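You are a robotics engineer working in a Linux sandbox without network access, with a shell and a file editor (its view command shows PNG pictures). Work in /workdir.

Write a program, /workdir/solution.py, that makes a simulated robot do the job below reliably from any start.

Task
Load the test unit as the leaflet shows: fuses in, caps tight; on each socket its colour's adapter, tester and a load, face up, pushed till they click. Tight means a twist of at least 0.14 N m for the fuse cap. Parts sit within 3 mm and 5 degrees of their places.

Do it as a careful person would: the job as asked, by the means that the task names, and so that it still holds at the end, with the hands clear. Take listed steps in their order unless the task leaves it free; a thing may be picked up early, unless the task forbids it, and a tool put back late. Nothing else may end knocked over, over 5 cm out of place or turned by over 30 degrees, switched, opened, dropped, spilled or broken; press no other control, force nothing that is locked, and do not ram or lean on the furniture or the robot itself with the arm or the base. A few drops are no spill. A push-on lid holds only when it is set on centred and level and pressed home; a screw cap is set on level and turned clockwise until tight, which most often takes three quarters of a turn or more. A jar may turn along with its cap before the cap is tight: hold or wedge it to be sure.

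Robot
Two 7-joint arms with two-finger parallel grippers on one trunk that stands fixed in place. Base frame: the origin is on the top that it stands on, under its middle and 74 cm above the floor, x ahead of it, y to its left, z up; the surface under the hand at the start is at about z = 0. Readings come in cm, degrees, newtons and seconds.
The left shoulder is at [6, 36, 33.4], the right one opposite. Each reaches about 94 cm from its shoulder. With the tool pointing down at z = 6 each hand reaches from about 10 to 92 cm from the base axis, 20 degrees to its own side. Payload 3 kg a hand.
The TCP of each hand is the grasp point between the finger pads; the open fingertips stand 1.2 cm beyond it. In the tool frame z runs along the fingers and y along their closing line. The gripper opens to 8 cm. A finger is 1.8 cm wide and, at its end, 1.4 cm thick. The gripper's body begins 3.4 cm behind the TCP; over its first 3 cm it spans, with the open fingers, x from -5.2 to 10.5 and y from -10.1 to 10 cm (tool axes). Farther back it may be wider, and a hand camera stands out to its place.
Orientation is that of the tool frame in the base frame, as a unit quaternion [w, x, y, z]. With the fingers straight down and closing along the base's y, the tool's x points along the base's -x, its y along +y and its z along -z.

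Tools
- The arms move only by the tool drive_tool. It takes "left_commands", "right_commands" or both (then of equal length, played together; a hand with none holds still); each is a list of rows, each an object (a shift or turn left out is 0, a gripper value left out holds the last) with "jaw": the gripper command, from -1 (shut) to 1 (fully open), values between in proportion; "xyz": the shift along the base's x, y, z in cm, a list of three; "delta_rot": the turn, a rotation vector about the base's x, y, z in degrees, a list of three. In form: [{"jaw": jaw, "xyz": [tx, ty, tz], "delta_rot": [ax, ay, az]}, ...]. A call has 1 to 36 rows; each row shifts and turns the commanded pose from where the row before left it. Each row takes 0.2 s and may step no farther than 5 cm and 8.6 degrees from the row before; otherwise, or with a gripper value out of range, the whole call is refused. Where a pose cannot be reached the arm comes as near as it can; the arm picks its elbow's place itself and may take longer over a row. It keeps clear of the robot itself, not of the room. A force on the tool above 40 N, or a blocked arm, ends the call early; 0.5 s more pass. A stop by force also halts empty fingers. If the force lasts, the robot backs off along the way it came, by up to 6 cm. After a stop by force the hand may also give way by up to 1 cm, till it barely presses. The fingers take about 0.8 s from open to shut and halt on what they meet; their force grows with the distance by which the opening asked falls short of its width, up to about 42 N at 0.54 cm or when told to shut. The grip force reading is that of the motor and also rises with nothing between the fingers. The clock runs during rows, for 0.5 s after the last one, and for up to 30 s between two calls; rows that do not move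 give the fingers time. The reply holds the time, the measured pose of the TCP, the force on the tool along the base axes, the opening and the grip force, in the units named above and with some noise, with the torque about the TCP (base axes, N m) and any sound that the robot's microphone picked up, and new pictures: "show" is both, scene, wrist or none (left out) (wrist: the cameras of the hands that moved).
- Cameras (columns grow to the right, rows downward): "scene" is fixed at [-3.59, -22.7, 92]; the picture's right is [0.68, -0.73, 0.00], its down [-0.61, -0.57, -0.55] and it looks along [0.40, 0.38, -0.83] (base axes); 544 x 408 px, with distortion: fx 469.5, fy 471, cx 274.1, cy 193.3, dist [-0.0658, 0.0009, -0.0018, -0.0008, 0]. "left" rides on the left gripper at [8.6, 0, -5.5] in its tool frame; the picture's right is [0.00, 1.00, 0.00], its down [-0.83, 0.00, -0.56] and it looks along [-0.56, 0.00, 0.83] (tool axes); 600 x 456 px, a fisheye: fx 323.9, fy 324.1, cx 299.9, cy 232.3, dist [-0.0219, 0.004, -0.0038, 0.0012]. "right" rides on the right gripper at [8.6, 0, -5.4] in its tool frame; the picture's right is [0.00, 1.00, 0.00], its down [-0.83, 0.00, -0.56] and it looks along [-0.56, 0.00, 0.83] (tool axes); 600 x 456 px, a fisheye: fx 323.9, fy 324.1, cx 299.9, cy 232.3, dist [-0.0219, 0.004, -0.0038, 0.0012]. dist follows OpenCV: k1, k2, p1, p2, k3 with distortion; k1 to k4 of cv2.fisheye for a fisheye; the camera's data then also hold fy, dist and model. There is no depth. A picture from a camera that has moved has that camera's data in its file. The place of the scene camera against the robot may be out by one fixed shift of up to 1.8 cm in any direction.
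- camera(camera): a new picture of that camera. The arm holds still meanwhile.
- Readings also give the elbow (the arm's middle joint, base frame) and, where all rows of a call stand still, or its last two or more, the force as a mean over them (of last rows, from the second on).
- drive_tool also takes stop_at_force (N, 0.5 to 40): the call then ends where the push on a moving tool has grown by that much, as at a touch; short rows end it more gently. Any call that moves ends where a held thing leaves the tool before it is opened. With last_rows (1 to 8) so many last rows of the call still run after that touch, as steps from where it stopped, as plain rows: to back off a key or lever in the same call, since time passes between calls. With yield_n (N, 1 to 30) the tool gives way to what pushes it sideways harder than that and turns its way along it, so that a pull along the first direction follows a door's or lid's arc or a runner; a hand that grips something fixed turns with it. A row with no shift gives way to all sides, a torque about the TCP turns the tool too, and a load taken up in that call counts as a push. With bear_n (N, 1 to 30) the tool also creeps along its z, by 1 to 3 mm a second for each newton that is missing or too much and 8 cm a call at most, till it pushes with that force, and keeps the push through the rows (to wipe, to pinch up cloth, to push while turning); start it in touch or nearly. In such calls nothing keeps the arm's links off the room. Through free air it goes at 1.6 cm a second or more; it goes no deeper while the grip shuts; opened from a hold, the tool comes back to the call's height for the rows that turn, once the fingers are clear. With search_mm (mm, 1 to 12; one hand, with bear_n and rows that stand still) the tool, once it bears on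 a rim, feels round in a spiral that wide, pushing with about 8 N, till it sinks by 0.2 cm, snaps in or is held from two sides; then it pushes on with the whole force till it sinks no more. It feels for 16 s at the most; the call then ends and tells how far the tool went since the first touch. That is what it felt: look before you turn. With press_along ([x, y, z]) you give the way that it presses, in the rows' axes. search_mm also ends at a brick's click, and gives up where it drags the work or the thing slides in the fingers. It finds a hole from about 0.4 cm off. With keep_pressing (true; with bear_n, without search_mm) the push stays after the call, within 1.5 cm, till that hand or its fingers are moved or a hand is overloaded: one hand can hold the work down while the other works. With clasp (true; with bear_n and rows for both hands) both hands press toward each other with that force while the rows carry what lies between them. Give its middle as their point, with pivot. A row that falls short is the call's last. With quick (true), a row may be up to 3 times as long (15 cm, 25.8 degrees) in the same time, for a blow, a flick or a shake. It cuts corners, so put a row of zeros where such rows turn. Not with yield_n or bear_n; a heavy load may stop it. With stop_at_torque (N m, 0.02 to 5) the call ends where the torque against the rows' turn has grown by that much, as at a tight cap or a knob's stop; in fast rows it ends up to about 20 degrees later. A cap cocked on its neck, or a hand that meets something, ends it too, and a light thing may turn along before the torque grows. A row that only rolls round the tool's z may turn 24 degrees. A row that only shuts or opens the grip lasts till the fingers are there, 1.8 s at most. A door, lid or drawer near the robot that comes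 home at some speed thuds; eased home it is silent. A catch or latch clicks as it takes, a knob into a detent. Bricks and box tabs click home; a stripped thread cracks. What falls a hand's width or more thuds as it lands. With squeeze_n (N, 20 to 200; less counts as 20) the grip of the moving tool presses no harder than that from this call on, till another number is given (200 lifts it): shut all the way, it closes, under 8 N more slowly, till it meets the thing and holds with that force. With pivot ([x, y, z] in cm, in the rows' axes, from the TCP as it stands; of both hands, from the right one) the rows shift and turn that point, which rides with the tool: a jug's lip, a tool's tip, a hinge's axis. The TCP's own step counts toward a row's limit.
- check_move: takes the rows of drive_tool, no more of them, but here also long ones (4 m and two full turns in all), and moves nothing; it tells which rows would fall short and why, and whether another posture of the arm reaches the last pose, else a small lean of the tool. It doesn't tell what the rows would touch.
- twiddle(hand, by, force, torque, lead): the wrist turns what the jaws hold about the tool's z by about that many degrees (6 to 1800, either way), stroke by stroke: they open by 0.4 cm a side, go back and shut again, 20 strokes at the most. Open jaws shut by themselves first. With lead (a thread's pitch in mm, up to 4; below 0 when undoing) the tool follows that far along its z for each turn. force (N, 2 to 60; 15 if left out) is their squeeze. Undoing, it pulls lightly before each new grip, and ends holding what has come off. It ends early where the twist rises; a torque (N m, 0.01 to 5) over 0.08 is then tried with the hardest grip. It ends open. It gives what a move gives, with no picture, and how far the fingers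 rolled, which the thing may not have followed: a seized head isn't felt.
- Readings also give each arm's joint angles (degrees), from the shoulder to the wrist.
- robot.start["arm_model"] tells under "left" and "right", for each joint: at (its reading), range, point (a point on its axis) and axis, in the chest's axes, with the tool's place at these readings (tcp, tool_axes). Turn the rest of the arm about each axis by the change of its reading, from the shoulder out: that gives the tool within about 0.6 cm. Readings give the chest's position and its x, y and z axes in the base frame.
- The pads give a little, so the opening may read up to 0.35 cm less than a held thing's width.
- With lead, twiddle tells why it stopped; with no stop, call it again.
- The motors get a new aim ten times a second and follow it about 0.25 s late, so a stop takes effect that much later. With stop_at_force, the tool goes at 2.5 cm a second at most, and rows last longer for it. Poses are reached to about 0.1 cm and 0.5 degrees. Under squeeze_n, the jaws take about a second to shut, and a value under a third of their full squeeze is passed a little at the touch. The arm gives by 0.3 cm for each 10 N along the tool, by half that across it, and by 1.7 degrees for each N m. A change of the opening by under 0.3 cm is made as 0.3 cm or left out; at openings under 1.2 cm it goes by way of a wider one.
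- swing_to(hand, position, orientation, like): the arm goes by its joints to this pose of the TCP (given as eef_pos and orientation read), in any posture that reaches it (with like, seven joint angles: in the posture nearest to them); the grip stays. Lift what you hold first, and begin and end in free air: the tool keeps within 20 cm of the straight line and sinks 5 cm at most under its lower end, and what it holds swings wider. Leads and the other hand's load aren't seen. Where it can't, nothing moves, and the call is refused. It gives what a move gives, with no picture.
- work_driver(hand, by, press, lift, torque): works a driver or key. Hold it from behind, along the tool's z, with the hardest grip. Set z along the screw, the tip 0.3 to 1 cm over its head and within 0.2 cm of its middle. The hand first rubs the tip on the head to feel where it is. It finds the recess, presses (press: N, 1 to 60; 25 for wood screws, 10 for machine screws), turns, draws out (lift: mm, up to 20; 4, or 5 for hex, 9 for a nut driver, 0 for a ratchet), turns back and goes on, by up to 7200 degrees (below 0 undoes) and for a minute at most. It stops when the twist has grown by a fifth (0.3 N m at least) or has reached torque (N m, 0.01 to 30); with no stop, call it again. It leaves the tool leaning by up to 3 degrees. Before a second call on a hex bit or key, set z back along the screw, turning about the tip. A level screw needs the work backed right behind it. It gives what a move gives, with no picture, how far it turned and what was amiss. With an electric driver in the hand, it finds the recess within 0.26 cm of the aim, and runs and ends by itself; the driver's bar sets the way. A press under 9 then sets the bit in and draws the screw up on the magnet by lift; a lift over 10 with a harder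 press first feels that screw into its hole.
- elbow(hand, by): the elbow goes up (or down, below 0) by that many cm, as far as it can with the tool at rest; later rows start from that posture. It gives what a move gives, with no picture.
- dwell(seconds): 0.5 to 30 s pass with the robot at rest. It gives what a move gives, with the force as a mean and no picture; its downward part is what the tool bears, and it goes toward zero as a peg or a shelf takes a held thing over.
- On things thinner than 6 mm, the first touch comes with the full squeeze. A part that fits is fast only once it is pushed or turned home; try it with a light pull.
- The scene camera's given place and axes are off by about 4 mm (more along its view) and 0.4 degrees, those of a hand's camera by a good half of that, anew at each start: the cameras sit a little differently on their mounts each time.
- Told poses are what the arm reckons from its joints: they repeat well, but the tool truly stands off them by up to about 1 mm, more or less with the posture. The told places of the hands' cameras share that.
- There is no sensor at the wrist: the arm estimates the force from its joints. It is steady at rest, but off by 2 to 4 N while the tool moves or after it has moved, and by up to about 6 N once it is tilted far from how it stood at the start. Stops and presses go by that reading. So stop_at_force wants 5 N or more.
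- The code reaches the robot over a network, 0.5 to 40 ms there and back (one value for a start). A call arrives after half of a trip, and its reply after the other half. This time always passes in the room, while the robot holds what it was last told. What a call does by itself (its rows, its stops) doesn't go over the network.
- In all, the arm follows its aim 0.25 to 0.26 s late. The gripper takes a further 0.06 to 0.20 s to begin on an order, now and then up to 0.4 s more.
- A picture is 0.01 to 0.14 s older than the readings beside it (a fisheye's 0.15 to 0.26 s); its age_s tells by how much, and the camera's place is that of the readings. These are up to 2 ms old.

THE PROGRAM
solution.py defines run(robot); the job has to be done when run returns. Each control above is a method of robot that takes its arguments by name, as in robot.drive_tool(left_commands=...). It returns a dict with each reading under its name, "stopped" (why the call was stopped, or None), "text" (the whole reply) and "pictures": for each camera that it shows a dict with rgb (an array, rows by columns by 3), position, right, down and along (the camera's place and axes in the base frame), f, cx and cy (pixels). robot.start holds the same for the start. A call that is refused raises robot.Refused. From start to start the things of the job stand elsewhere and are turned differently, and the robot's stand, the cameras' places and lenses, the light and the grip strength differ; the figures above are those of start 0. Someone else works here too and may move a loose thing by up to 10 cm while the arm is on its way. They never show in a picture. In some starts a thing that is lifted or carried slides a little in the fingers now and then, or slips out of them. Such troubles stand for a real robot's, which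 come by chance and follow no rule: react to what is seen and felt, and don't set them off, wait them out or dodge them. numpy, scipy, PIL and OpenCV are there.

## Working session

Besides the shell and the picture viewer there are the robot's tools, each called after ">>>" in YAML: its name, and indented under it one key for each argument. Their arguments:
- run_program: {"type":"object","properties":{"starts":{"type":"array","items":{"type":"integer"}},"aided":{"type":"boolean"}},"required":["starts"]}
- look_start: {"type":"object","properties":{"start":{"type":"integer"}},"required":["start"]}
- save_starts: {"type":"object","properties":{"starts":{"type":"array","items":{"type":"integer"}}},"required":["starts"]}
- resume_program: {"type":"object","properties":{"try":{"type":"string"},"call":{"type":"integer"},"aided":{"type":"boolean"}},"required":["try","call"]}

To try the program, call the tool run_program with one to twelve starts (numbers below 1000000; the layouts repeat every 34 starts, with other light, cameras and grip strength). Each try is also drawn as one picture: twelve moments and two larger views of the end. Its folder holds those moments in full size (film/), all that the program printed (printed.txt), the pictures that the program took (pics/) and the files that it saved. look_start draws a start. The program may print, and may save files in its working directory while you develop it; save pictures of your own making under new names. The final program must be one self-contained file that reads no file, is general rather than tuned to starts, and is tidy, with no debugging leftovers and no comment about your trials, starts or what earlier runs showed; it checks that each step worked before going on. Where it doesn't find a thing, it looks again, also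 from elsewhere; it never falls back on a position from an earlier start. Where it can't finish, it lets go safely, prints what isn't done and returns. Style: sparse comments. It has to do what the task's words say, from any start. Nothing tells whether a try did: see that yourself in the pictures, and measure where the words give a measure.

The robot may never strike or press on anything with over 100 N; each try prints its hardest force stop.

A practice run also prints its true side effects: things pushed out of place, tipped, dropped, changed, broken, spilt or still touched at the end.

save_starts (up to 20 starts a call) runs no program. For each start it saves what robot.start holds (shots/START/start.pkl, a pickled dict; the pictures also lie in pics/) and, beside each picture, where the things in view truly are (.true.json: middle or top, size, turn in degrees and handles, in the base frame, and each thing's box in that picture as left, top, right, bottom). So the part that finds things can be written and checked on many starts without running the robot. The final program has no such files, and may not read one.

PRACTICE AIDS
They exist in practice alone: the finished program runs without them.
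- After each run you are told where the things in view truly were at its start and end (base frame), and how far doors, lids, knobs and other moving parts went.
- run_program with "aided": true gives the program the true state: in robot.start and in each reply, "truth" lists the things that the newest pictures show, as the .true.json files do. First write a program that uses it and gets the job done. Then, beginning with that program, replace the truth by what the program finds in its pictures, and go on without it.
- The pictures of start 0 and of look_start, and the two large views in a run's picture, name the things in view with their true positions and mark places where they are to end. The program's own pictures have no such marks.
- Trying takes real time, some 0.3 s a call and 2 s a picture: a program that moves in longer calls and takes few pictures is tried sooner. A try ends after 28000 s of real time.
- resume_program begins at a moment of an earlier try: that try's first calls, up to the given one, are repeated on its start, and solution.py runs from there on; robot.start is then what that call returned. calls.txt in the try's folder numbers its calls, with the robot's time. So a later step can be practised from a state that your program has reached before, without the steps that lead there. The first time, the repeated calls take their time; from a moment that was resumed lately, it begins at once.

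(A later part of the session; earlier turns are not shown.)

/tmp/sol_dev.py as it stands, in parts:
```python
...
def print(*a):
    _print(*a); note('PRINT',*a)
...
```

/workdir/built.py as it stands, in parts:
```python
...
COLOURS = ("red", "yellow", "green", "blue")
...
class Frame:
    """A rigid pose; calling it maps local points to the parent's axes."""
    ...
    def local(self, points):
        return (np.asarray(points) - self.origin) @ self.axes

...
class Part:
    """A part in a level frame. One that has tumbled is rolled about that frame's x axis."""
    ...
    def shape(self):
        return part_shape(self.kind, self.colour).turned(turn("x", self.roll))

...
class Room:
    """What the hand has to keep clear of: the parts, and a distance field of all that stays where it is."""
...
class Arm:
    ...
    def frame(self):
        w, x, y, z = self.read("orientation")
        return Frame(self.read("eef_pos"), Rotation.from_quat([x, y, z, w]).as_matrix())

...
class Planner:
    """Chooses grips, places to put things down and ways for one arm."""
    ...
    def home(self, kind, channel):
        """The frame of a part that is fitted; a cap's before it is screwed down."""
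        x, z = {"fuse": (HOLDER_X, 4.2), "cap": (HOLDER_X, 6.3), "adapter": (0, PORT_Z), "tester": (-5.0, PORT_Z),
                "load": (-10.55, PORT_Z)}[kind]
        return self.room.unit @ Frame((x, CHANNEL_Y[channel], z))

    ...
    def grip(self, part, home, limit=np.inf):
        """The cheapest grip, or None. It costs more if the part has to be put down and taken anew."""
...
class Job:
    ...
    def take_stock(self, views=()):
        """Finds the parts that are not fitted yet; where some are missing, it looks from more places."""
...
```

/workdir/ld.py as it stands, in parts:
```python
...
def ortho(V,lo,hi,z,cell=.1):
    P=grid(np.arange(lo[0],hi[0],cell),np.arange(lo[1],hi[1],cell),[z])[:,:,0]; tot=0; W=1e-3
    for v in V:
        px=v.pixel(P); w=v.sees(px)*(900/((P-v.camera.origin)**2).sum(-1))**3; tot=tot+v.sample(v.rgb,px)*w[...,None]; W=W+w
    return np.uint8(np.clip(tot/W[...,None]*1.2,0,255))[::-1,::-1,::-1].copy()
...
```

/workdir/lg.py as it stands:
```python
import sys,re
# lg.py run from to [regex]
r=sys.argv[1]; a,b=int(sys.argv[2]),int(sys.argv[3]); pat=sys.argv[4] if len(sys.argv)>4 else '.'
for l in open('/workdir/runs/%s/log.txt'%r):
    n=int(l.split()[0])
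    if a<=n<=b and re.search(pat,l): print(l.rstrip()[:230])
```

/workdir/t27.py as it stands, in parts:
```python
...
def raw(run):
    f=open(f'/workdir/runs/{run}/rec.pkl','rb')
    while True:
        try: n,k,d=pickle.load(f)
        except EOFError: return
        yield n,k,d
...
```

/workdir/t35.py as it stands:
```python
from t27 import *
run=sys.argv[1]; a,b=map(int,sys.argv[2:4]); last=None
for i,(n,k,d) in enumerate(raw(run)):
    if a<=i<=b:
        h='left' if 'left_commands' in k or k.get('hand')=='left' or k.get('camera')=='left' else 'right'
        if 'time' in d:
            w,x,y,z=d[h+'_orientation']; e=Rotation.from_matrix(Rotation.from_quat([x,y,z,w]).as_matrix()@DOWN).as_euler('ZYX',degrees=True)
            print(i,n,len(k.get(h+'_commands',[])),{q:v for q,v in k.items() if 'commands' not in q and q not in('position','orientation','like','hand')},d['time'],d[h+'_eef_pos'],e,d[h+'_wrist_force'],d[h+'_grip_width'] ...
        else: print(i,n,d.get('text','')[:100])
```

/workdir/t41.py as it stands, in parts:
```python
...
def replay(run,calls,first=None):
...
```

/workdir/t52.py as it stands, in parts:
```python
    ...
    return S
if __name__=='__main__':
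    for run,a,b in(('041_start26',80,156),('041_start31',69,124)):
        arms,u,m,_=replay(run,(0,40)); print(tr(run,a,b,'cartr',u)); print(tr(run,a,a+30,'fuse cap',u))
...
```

View /workdir/v/a.png

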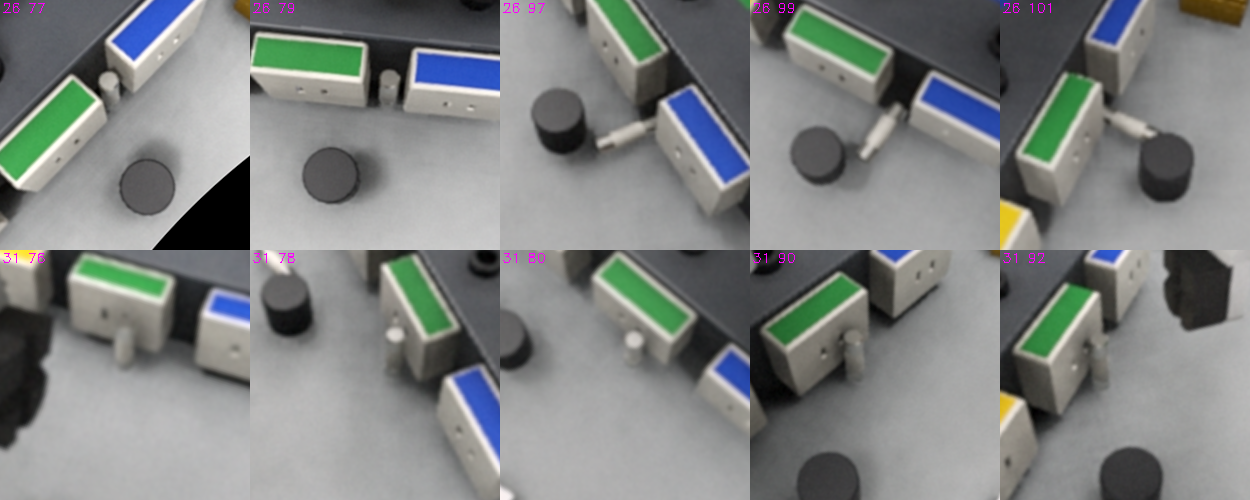

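```bash
cd /workdir && cat > t53.py <<'E'
from t52 import *
def restock(run,calls,fitted,fallen=()):
    arms,u,m,W=replay(run,calls); rb=Rb(); rb.start=next(raw(run))[2]
    job=Job(rb); job.arms=arms; job.arm=arms[0]; job.room=Room(u,arms); job.plan=Planner(job.arm,job.room); job.fallen=set(fallen); job.look_round=lambda *a:[]
    for k,c in fitted:
        job.room.fitted[k,c]=Part(k,COLOURS[c] if k in('adapter','tester') else None,job.plan.home(k,c)@Frame((0,0,-.47*(k=='cap'))))
    import built; built.note=lambda *a:print(*a)
    job.take_stock(W); job.W=W
    return job
def picture(job,k=2):
    room=job.room; h=np.zeros(room.field.shape[:2])
    for l,z in enumerate(room.zs): h[room.field[:,:,l]<0]=z+.7
    im=cv2.applyColorMap(np.uint8(np.clip(h*20,0,255)),cv2.COLORMAP_JET)[::-1,::-1]
    hi=room.low[:2]+np.array(h.shape)*.35-.01; o=ortho(job.W,room.low[:2],hi,1.5,.35)
    im=cv2.resize(cv2.addWeighted(im,.45,o,.55,0),None,fx=k,fy=k)
    for p in room.loose:
        (x0,y0,_),(x1,y1,_)=p.size; Q=p.frame([(x0,y0,0),(x1,y0,0),(x1+p.nose,(y0+y1)/2,0),(x1,y1,0),(x0,y1,0)])[:,:2]
        cv2.polylines(im,[np.int32((hi-Q)[:,::-1]/.35*k)],True,(255,255,255),1)
    return im
if __name__=='__main__':
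    ims=[]
    for run,calls,n in(('041_start31',(70,88),2),('041_start26',(88,107),3)):
        job=restock(run,calls,[('fuse',c) for c in range(n)],['fuse'])
        for p in job.room.loose:
            if p.kind=='fuse': print(job.room.unit.local(p.middle),p.roll,p.frame.yaw,job.plan.grip(p,job.plan.home('fuse',3),1e4))
        ims.append(picture(job))
    cv2.imwrite('v/a.png',np.hstack(ims))
E
python3 t53.py
```

```text
stock 18 {} ['fuse -90 0.69'] 0.5554112792015076
[-4.42  5.39  0.5 ] -90 17.788206717156324 Grip(cost=np.float64(51.140436662279534), hold=array([  0.,   4.,   1., -90.,   0.,   0.]), opening=2.5, direct=False)
[-0.71 -4.56  1.9 ] 0 -0.005365147253909915 Grip(cost=np.float64(5.626207386734233), hold=array([-0.5,  0. ,  3.4,  0. ,  0. ,  0. ]), opening=2.5, direct=np.True_)
stock 17 {} ['fuse -90 0.54'] 0.5370948982059575
[  9.11 -44.85   0.5 ] -90 6.232978607556052 Grip(cost=np.float64(2167.2774386865685), hold=array([  0.  ,   4.  ,   1.05, -90.  , -25.  ,   0.  ]), opening=2.5, direct=True)
```

View /workdir/v/a.png

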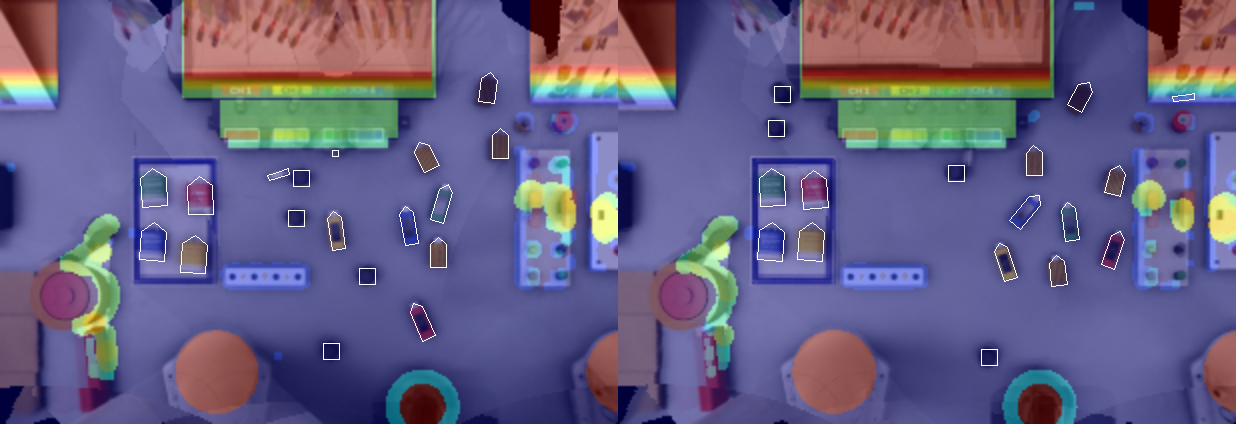

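```bash
cd /workdir && f(){ python3 lg.py 041_start$1 $2 $3 | grep -v "sight\|screw\|seen\|below\|hand \[" | cut -c1-150; }; grep -n "LOST" runs/041_*/log.txt | cut -c6-100; echo; grep "PRINT" runs/041_start28/log.txt | cut -c1-80 | head -8; a=$(grep "DROP red tester" runs/041_start28/log.txt | cut -d' ' -f1); f 28 $a $((a+170)) | head -40; a=$(grep "DROP load" runs/041_start28/log.txt | cut -d' ' -f1); f 28 $a $((a+60)) | head -16
```

```text
041_start29/log.txt:82:534 795 LOST red adapter [-8.93 19.71 13.05]
041_start29/log.txt:299:1147 1758 LOST load [-18.86 -2.27 13.06]
041_start4/log.txt:161:692 1005 LOST load [-13.72 -9.91 12.95]
041_start6/log.txt:218:869 1259 LOST load [-0.37 -31.27 13.04]

70 119 PRINT green channel, fuse: TEST DROP fuse
609 879 PRINT yellow channel, adapter: TEST DROP yellow adapter
702 1044 PRINT yellow channel, adapter: the yellow adapter is not where it was
835 1238 PRINT red channel, tester: TEST DROP red tester
960 1394 PRINT red channel, tester: no free place for the red tester
1098 1592 PRINT yellow channel, load: TEST DROP load
1167 1731 PRINT yellow channel, load: no free place for the load
1185 1746 PRINT yellow channel, load: no free place for the load
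835 1238 PRINT red channel, tester: TEST DROP red tester
855 1259 stock 5 {} red tester 180 0.77 0.72
855 1259 pick red tester [-14.92 -5.98] 6.22 [-3.5 0 0.6 0 0 0] 3.90 False 180
859 1275 low 1 0.98 [-0.09 0.03 0.01] -0.62
859 1275 face -1.18
862 1279 shut 2.38 -3.55 0.63
865 1283 put red tester [-17.62 -10.38] -30.14
869 1288 pick red tester [-20 -9] 2.48 [-2.15 0 0.91 -90 55 0] 8 True 180
871 1294 ODD left hand out of reach, approached as far as the arm can: row 13 (row 13: the arm would meet the other arm; short by 0.7 cm and 3.0 degre
872 1294 ODD left hand out of reach, approached as far as the arm can: row 1 (row 1: the arm would meet the other arm; short by 0.6 cm and 3.0 degrees
873 1295 ODD left hand out of reach, approached as far as the arm can: row 1 (row 1: the arm would meet the other arm; short by 0.6 cm and 3.0 degrees
873 1295 unreachable [25.51 10.58 1.71 -120.14 55 0]
873 1295 pick red tester [-20 -9] 5.81 [-3.5 0 0.6 0 0 0] 3.90 False 180
877 1302 low 1 0.96 [0.18 -0.03 0.07] -0.24
877 1302 face -1.34
880 1306 shut 2.34 -3.45 0.58
883 1309 put red tester [-19.12 -11.88] -30.14
887 1314 pick red tester [-21.5 -10.5] 2.60 [-2.15 0 0.91 -90 55 0] 8 True 180
888 1318 ODD left hand out of reach, approached as far as the arm can: row 12 (row 12: the arm would meet the other arm; short by 0.4 cm and 2.0 degre
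889 1318 ODD left hand out of reach, approached as far as the arm can: row 1 (row 1: the arm would meet the other arm; short by 1.2 cm and 5.0 degrees
890 1319 ODD left hand out of reach, approached as far as the arm can: row 1 (row 1: the arm would meet the other arm; short by 1.2 cm and 5.0 degrees
890 1319 unreachable [24.01 9.08 1.71 -120.14 55 0]
890 1319 pick red tester [-21.5 -10.5] 5.77 [-3.5 0 0.6 0 0 0] 3.90 False 180
894 1326 low 1 0.94 [0.02 -0.02 0.03] -0.34
894 1326 face -1.31
897 1330 shut 2.38 -3.51 0.58
900 1333 put red tester [-17.62 -11.88] -30.14
904 1338 pick red tester [-20 -10.5] 2.68 [-2.15 0 0.91 -90 55 0] 8 True 180
905 1342 ODD left hand out of reach, approached as far as the arm can: row 13 (row 13: the arm would meet the other arm; short by 1.9 cm and 7.0 degre
906 1342 REFUSED swing_to it found no way there; nothing moved
907 1342 ODD left hand out of reach, approached as far as the arm can: row 1 (row 1: the arm would meet the other arm; short by 1.9 cm and 7.0 degrees
908 1342 REFUSED swing_to it found no way there; nothing moved
909 1343 ODD left hand out of reach, approached as far as the arm can: row 1 (row 1: the arm would meet the other arm; short by 1.9 cm and 7.0 degrees
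910 1343 REFUSED swing_to it found no way there; nothing moved
910 1343 unreachable [25.51 9.08 1.71 -120.14 55 0]
910 1343 pick red tester [-20 -10.5] 5.42 [-2.15 0 1.1 -90 -25 0] 8 True 180
911 1343 REFUSED swing_to it found no way there; nothing moved
915 1350 low 1 0.98 [0.18 0.07 0.05] -0.06
915 1350 face -2.04
918 1355 shut 6.52 -2.11 1.14
1098 1592 PRINT yellow channel, load: TEST DROP load
1116 1610 stock 2 {}  0.86
1116 1610 pick load [-25.79 -26.07] 0.70 [-2.4 0 0.5 0 0 0] 4.30 True 0
1120 1627 low 1 0.94 [-0.16 0.14 -0.02] -0.03
1120 1627 face 0.96
1123 1631 shut 2.77 -2.42 0.55
1131 1641 probe load [0 0] [0.2 -0.02 -0.04] None
1133 1643 probe load [0 0.14] [0.16 -0.02 0.1] None
1135 1646 probe load [0.12 0.07] [0.57 0.13 -0] None
1136 1648 at load [0.02 0.2 -0.06] snap
1141 1652 pick load [4.59 -22.2] 8.82 [-2.4 0 1.3 200 60 0] 5.20 False 0
1145 1668 low 1 0.70 [-0.06 -0.09 -0.01] 0.97
1145 1668 face 1.70
1148 1673 shut 2.77 -2.36 1.36
1150 1682 ODD left hand out of reach, approached as far as the arm can: row 2 (row 2: the arm would meet the other arm; short by 3.3 cm and 0.0 degree
1151 1682 ODD left hand out of reach, approached as far as the arm can: row 1 (row 1: the arm would meet the other arm; short by 4.0 cm and 0.0 degree
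```

```bash
cd /workdir && f(){ python3 lg.py 041_start$1 $2 $3 | grep -v "sight\|screw\|below\|hand \[" | cut -c1-150; }; a=$(grep "DROP red tester" runs/041_start15/log.txt | cut -d' ' -f1); f 15 $a $((a+70)) | head -14; echo; a=$(grep "DROP blue tester" runs/041_start33/log.txt | cut -d' ' -f1); f 33 $a $((a+130)); echo; a=$(grep "yellow channel, cap" runs/041_start7/log.txt | cut -d' ' -f1); python3 t35.py 041_start7 $((a-4)) $((a+1)) | cut -c1-200; grep screw runs/041_start7/log.txt runs/041_start15/log.txt | cut -c1-220
```

```text
692 976 PRINT red channel, tester: TEST DROP red tester
711 996 stock 6 {} red tester 180 0.70 0.70
717 1021 low 3 0.62 [0.02 -0.06 0.08] -0.93
717 1021 pick red tester [-6.06 -7.24] 32.31 [-2.1 0 1.1 200 0 0] 4.10 False 180
721 1036 low 1 0.84 [0.07 0.03 0.02] 0.44
721 1036 face -0.12
723 1038 PRINT green channel, tester: something is in the hand's way
742 1056 stock 6 {} red tester 180 0.67 0.67
748 1076 low 3 0.59 [0.04 -0.03 0.14] -1.50
748 1076 pick red tester [-6.05 -7.24] 39.32 [-2.15 -0.3 1.1 -90 8 0] 7.70 False 180
752 1092 low 1 0.68 [-0.01 0.19 0.03] 0.79
752 1092 face -0.80
754 1095 PRINT red channel, tester: something is in the hand's way

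698 995 PRINT blue channel, tester: TEST DROP blue tester
716 1014 stock 6 {('tester', 'blue'): 1}  0.66
727 1038 stock 6 {('tester', 'blue'): 1}  0.77
749 1081 stock 7 {} blue tester 180 0.52 0.52
749 1081 pick green tester [-10.38 -23.27] 3.80 [-3.5 0 0.71 0 8 0] 3.20 True 0
753 1117 low 1 0.95 [0.03 -0.05 0.02] 0.21
753 1117 face 0.84
756 1120 shut 2.36 -3.44 0.67
764 1131 probe green tester [0 0] [0.55 -0.06 -0.01] None
765 1133 at green tester [-0.01 -0.09 -0.06] snap
770 1138 seen 0.91 [-0.14 -0.01 0]
770 1138 pick yellow tester [-26.88 -12.95] 8.38 [-2.1 0 0.91 0 55 0] 3.90 False 0
774 1146 low 1 0.91 [0.07 -0.09 -0] -0.19
774 1146 face 1.96
777 1151 shut 2.33 -2.04 0.90
780 1160 put yellow tester [-14.62 -10.63] 30.06
784 1166 pick yellow tester [-17 -12] 1.46 [-3.5 0 0.87 0 25 0] 3.90 True 0
788 1172 low 1 0.91 [0.02 0.01 0.1] 0.23
788 1172 face 2.14
791 1176 shut 2.36 -3.50 0.88
799 1186 probe yellow tester [0 0] [0.51 -0.03 -0.03] None
800 1188 at yellow tester [0.08 -0.02 -0.13] snap
805 1193 seen 1.00 [-0.13 -0.01 0.04]
805 1193 pick blue tester [-18.62 5.03] 7.66 [-4.3 0 0.6 160 0 0] 4.80 False 180
809 1202 low 1 0.33 [-0.04 0.13 0] 1.11
809 1202 PRINT blue channel, tester: the blue tester is not where it was
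828 1222 stock 4 {('tester', 'blue'): 1}  0.71

201 drive_tool 2 {'stop_at_force': 10} 298.0 [49.83, -16.28, 11.04] [-0.11 -0.11 -0.23] [-1.2, 0.7, 1.6] 2.67 [ 24.  12.  -0. 141.  -0.  26.  25.] [19.5, -29.94, 62.52]  
202 drive_tool 2 {} 298.9 [49.78, -16.32, 10.74] [-0.11 -0.   -0.23] [-0.7, 1.0, 1.6] 2.67 [ 24.  13.  -0. 141.  -0.  26.  25.] [19.71, -29.8, 62.4]  
203 drive_tool 12 {'stop_at_force': 7} 301.4 [49.8, -16.25, 9.25] [-0.    0.23 -0.11] [-0.8, 1.1, 2.6] 2.67 [ 24.  15.   0. 141.   0.  24.  24.] [20.81, -29.31, 61.69] ight hand): the force on the too
204 drive_tool 1 {'bear_n': 6, 'press_along': [0, 0, -1], 'search_mm': 4} 305.9 [49.8, -16.25, 9.25] [0.   0.23 0.  ] [-0.9, 0.5, 2.5] 2.67 [ 24.  15.   0. 141.   0.  24.  24.] [20.81, -29.31, 61.69] 
205 drive_tool 1 {} 306.7 [49.8, -16.25, 9.26] [-0.    0.23 -0.11] [0.1, 1.2, 1.6] 2.67 [ 24.  15.   0. 141.   0.  24.  24.] [20.81, -29.31, 61.69] ght hand): the force on the tool passed its limit  
206 drive_tool 1 {} 307.6 [49.8, -16.26, 9.26] [-0.    0.23 -0.11] [-0.3, 0.6, 1.8] 2.66 [ 24.  15.   0. 141.   0.  24.  24.] [20.8, -29.41, 61.8] ght hand): the force on the tool passed its limit  
runs/041_start7/log.txt:185 278 screw -0.02 0.00 0.01 0.05 -0.01 0.02 -0.02 0.02 0.04 0.01 0.01 0.02 0.03 0.01 0.01 0.21 0.45 0.12
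runs/041_start7/log.txt:298 432 screw -0.01 -0.01 0.02 0.01 0.04 -0.04 -0.12 0.02 0.00 -0.02 0.05 0.01 0.00 0.01 0.00 0.39 0.37
runs/041_start7/log.txt:392 569 screw -0.10 0.03 0.02 0.02 0.02 0.01 -0.03 0.01 0.03 0.01 0.01 0.01 0.01 0.00 0.01 0.41 0.25 0.38
runs/041_start7/log.txt:498 719 screw 0.03 0.02 -0.03 0.02 -0.04 0.09 0.07 0.10 0.07 0.06 -0.04 -0.04 -0.13 -0.01 -0.03 0.45 0.19 0.33
runs/041_start15/log.txt:180 267 screw 0.04 0.02 0.00 -0.02 0.00 0.03 -0.02 0.01 0.03 -0.05 0.01 0.00 0.02 -0.01 -0.01 0.14 0.37 0.42
runs/041_start15/log.txt:268 382 screw 0.05 0.01 0.04 0.01 -0.02 0.01 -0.01 0.02 0.03 -0.03 0.01 0.03 -0.01 0.03 0.01 0.34 0.32
runs/041_start15/log.txt:356 504 screw 0.00 -0.01 0.04 -0.01 0.00 -0.02 0.02 0.01 -0.03 0.04 -0.01 0.01 0.00 0.01 0.03 0.45 0.24
runs/041_start15/log.txt:448 631 screw 0.00 0.08 -0.02 0.08 0.05 0.10 0.04 0.08 -0.01 0.06 -0.04 0.02 0.06 0.02 0.02 0.20 0.35 0.33
```

```bash
cd /workdir && python3 lg.py 041_start7 186 225 | cut -c1-200; python3 - <<'E'
from t27 import *
for i,(n,k,d) in enumerate(raw('041_start7')):
    if i in(196,204,205,206): print(i,str(k)[:200]); print('   ',[l for l in d['text'].split('\n') if l.startswith(('stopped','heard','search','note')) or 'cm' in l][:4],d.get('right_grasp_force'),[(t['centre'],t['tilt']) for t in d.get('truth',[]) if t['name']=='fuse cap' and t['centre'][2]>5])
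    if i>206: break
E
grep -h "at cap" runs/041_*/log.txt runs/036_*/log.txt | awk '{gsub(/\]/,"",$7); print $7}' | sort -n | tr '\n' ' '; echo;  grep -h "at fuse" runs/041_*/log.txt runs/036_*/log.txt | awk '{gsub(/\]/,"",$7); print $7}' | sort -n | tr '\n' ' '; grep "search" runs/041_*/log.txt runs/036_*/log.txt | cut -c6-80
```

```text
189 280 sight 0.89 [-0.06 0.08 -0.03] 0.12
189 280 seen 0.64 [-0 0.01 -0.11]
189 280 pick cap [9.08 32.54] 0.91 [0 0 2.4 -60 0 0] 4.30 True 0
193 288 low 1 0.99 [0.12 0.08 -0.01] 0.02
196 292 shut 2.70 0.03 2.43
199 295 sight 0.93 [-0.05 0.04 -0.09] 0.13
203 301 at cap [0.01 0.07 0.61]
204 306 ODD stopped in row 1 (right hand): it sank and bears again, or is held from two sides; the commanded pose is now the measured one
204 306 search [0.01 0.07 0.61] None
205 307 ODD stopped in row 1 (right hand): the force on the tool passed its limit at 42 N (the readings are from after the stop); the commanded pose is now the measured one
205 307 PRINT yellow channel, cap: the arm stopped: stopped in row 1 (right hand): the force on the tool passed
206 308 ODD stopped in row 1 (right hand): the force on the tool passed its limit at 40 N (the readings are from after the stop); the commanded pose is now the measured one
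206 308 PRINT green channel, cap: the arm stopped: stopped in row 1 (right hand): the force on the tool passed
207 308 ODD stopped in row 1 (right hand): the force on the tool passed its limit at 54 N (the readings are from after the stop); the commanded pose is now the measured one
207 308 PRINT blue channel, cap: the arm stopped: stopped in row 1 (right hand): the force on the tool passed
210 312 put cap [-30.5 19.5] -30.12
214 317 pick cap [-30.5 19.5] 0.88 [0 0 2.4 0 0 0] 4.30 True 0
218 323 low 1 0.71 [0.03 0.03 -0.04] -0.10
221 327 shut 2.69 0.01 2.40
224 331 sight 0.93 [-0.03 0.07 -0.06] 0.09
196 {'right_commands': [{'jaw': -1}], 'squeeze_n': 30}
    [] 33.3 []
204 {'right_commands': [{}], 'bear_n': 6, 'press_along': [0, 0, -1], 'search_mm': 4}
    ['stopped in row 1 (right hand): it sank and bears again, or is held from two sides; the commanded pose is now the measured one'] 32.2 [([49.7, -16.2, 7.7], 0)]
205 {'right_commands': [{'xyz': [0.0006000024000130111, 0.0, 3.75], 'delta_rot': [0.0, 4.820528189093141e-15, 0.0]}]}
    ['stopped in row 1 (right hand): the force on the tool passed its limit at 42 N (the readings are from after the stop); the commanded pose is now the measured one'] 32.3 [([49.7, -16.2, 7.7], 0)]
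206 {'right_commands': [{'xyz': [0.0005600028000145585, 0.00028000140000727924, 3.74], 'delta_rot': [2.4855023440990754e-17, -1.5405777038378624e-15, 4.974469831085365e-18]}]}
    ['stopped in row 1 (right hand): the force on the tool passed its limit at 40 N (the readings are from after the stop); the commanded pose is now the measured one'] 33.0 [([49.7, -16.2, 7.7], 0)]
-0.16 -0.11 -0.1 -0.08 -0.08 -0.08 -0.08 -0.08 -0.07 -0.07 -0.07 -0.06 -0.06 -0.06 -0.06 -0.05 -0.05 -0.05 -0.04 -0.04 -0.04 -0.04 -0.03 -0.03 -0.03 -0.03 -0.03 -0.03 -0.03 -0.03 -0.02 -0.02 -0.02 -0.02 -0.01 -0.01 -0 0 0 0 0 0.01 0.01 0.02 0.03 0.04 0.04 0.04 0.04 0.04 0.05 0.05 0.06 0.06 0.1 0.11 0.13 0.15 0.15 0.16 0.16 0.17 0.19 0.19 0.19 0.2 0.2 0.2 0.21 0.23 0.23 0.23 0.23 0.24 0.24 0.25 0.25 0.26 0.26 0.26 0.26 0.27 0.29 0.31 0.32 0.33 0.55 0.59 0.61 0.74 0.75 0.77 0.82 0.84 
0.45 0.46 0.47 0.47 0.49 0.49 0.5 0.5 0.5 0.51 0.51 0.51 0.51 0.52 0.52 0.52 0.52 0.52 0.52 0.53 0.53 0.53 0.53 0.53 0.54 0.54 0.54 0.54 0.54 0.54 0.54 0.55 0.55 0.56 0.56 0.56 0.57 0.57 0.57 0.58 0.58 0.59 0.59 0.59 0.59 0.61 0.61 0.61 0.62 0.63 0.63 0.63 0.64 0.64 0.64 0.65 0.65 0.66 0.66 0.67 0.71 2.09 2.12 2.13 2.15 2.15 2.16 2.21 2.21 2.22 2.22 2.23 2.23 2.25 2.25 2.26 2.26 2.26 2.26 2.26 2.27 2.27 2.27 2.27 2.29 2.29 2.29 2.3 2.32 2.33 2.34 2.34 2.4 041_start26/log.txt:54 98 search [-0.09 0.03 0.18] None
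041_start26/log.txt:73 124 search [-0.01 0.18 0.24] None
041_start27/log.txt:72 122 search [-0.02 -0.12 0.41] None
041_start27/log.txt:106 171 search [0.01 -0.16 0.19] None
041_start28/log.txt:103 178 search [-0.07 0.07 0.33] None
041_start29/log.txt:102 174 search [-0.26 -0.02 0.45] None
041_start29/log.txt:250 396 search [-0.06 0.01 0.21] None
041_start30/log.txt:35 75 search [-0.05 -0.02 0.27] None
041_start30/log.txt:54 103 search [-0.07 -0.12 0.24] None
041_start30/log.txt:371 575 search [-0.17 0.01 0.27] None
041_start32/log.txt:35 80 search [0.01 0.06 0.22] None
041_start32/log.txt:54 110 search [0.09 0.12 0.43] None
041_start32/log.txt:73 134 search [-0.05 0.12 0.28] None
041_start32/log.txt:92 157 search [0.06 -0.01 0.34] None
041_start4/log.txt:71 123 search [-0.04 -0.14 0.56] None
041_start4/log.txt:90 148 search [0.1 -0.13 0.45] None
041_start4/log.txt:285 414 search [-0.05 -0.08 0.11] None
041_start7/log.txt:72 121 search [-0.13 -0.03 0.54] None
041_start7/log.txt:92 151 search [-0.07 0.13 0.24] None
041_start7/log.txt:204 306 search [0.01 0.07 0.61] None
036_start13/log.txt:392 524 search [-0.24 0.03 0.07] None
036_start14/log.txt:53 104 search [-0.02 0.1 0.15] None
036_start14/log.txt:90 150 search [-0.01 0.08 0.25] None
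036_start15/log.txt:71 124 search [0.16 0.09 0.32] None
036_start16/log.txt:55 99 search [-0 0.04 0.43] None
036_start16/log.txt:92 146 search [-0.02 0.04 0.27] None
036_start16/log.txt:327 476 search [-0.32 0.14 0.22] None
036_start17/log.txt:335 453 search [-0.2 -0.06 -0.07] None
036_start18/log.txt:36 76 search [-0.07 0.02 0.29] None
036_start18/log.txt:73 127 search [-0.17 -0.08 0.43] None
036_start18/log.txt:294 420 search [-0.18 -0.16 0.09] None
036_start19/log.txt:55 104 search [0.01 0.12 0.2] None
036_start22/log.txt:35 75 search [0.02 -0.04 0.27] None
036_start22/log.txt:54 99 search [0 -0.12 0.18] None
036_start22/log.txt:74 127 search [0.11 -0.1 0.39] None
036_start22/log.txt:94 152 search [-0.01 -0.09 0.12] None
036_start24/log.txt:36 79 search [-0.05 -0.06 0.23] None
036_start9/log.txt:35 70 search [-0.09 0.05 0.15] None
036_start9/log.txt:55 98 search [-0.05 0.08 0.52] None
036_start9/log.txt:74 120 search [-0.03 0.01 0.18] None
```

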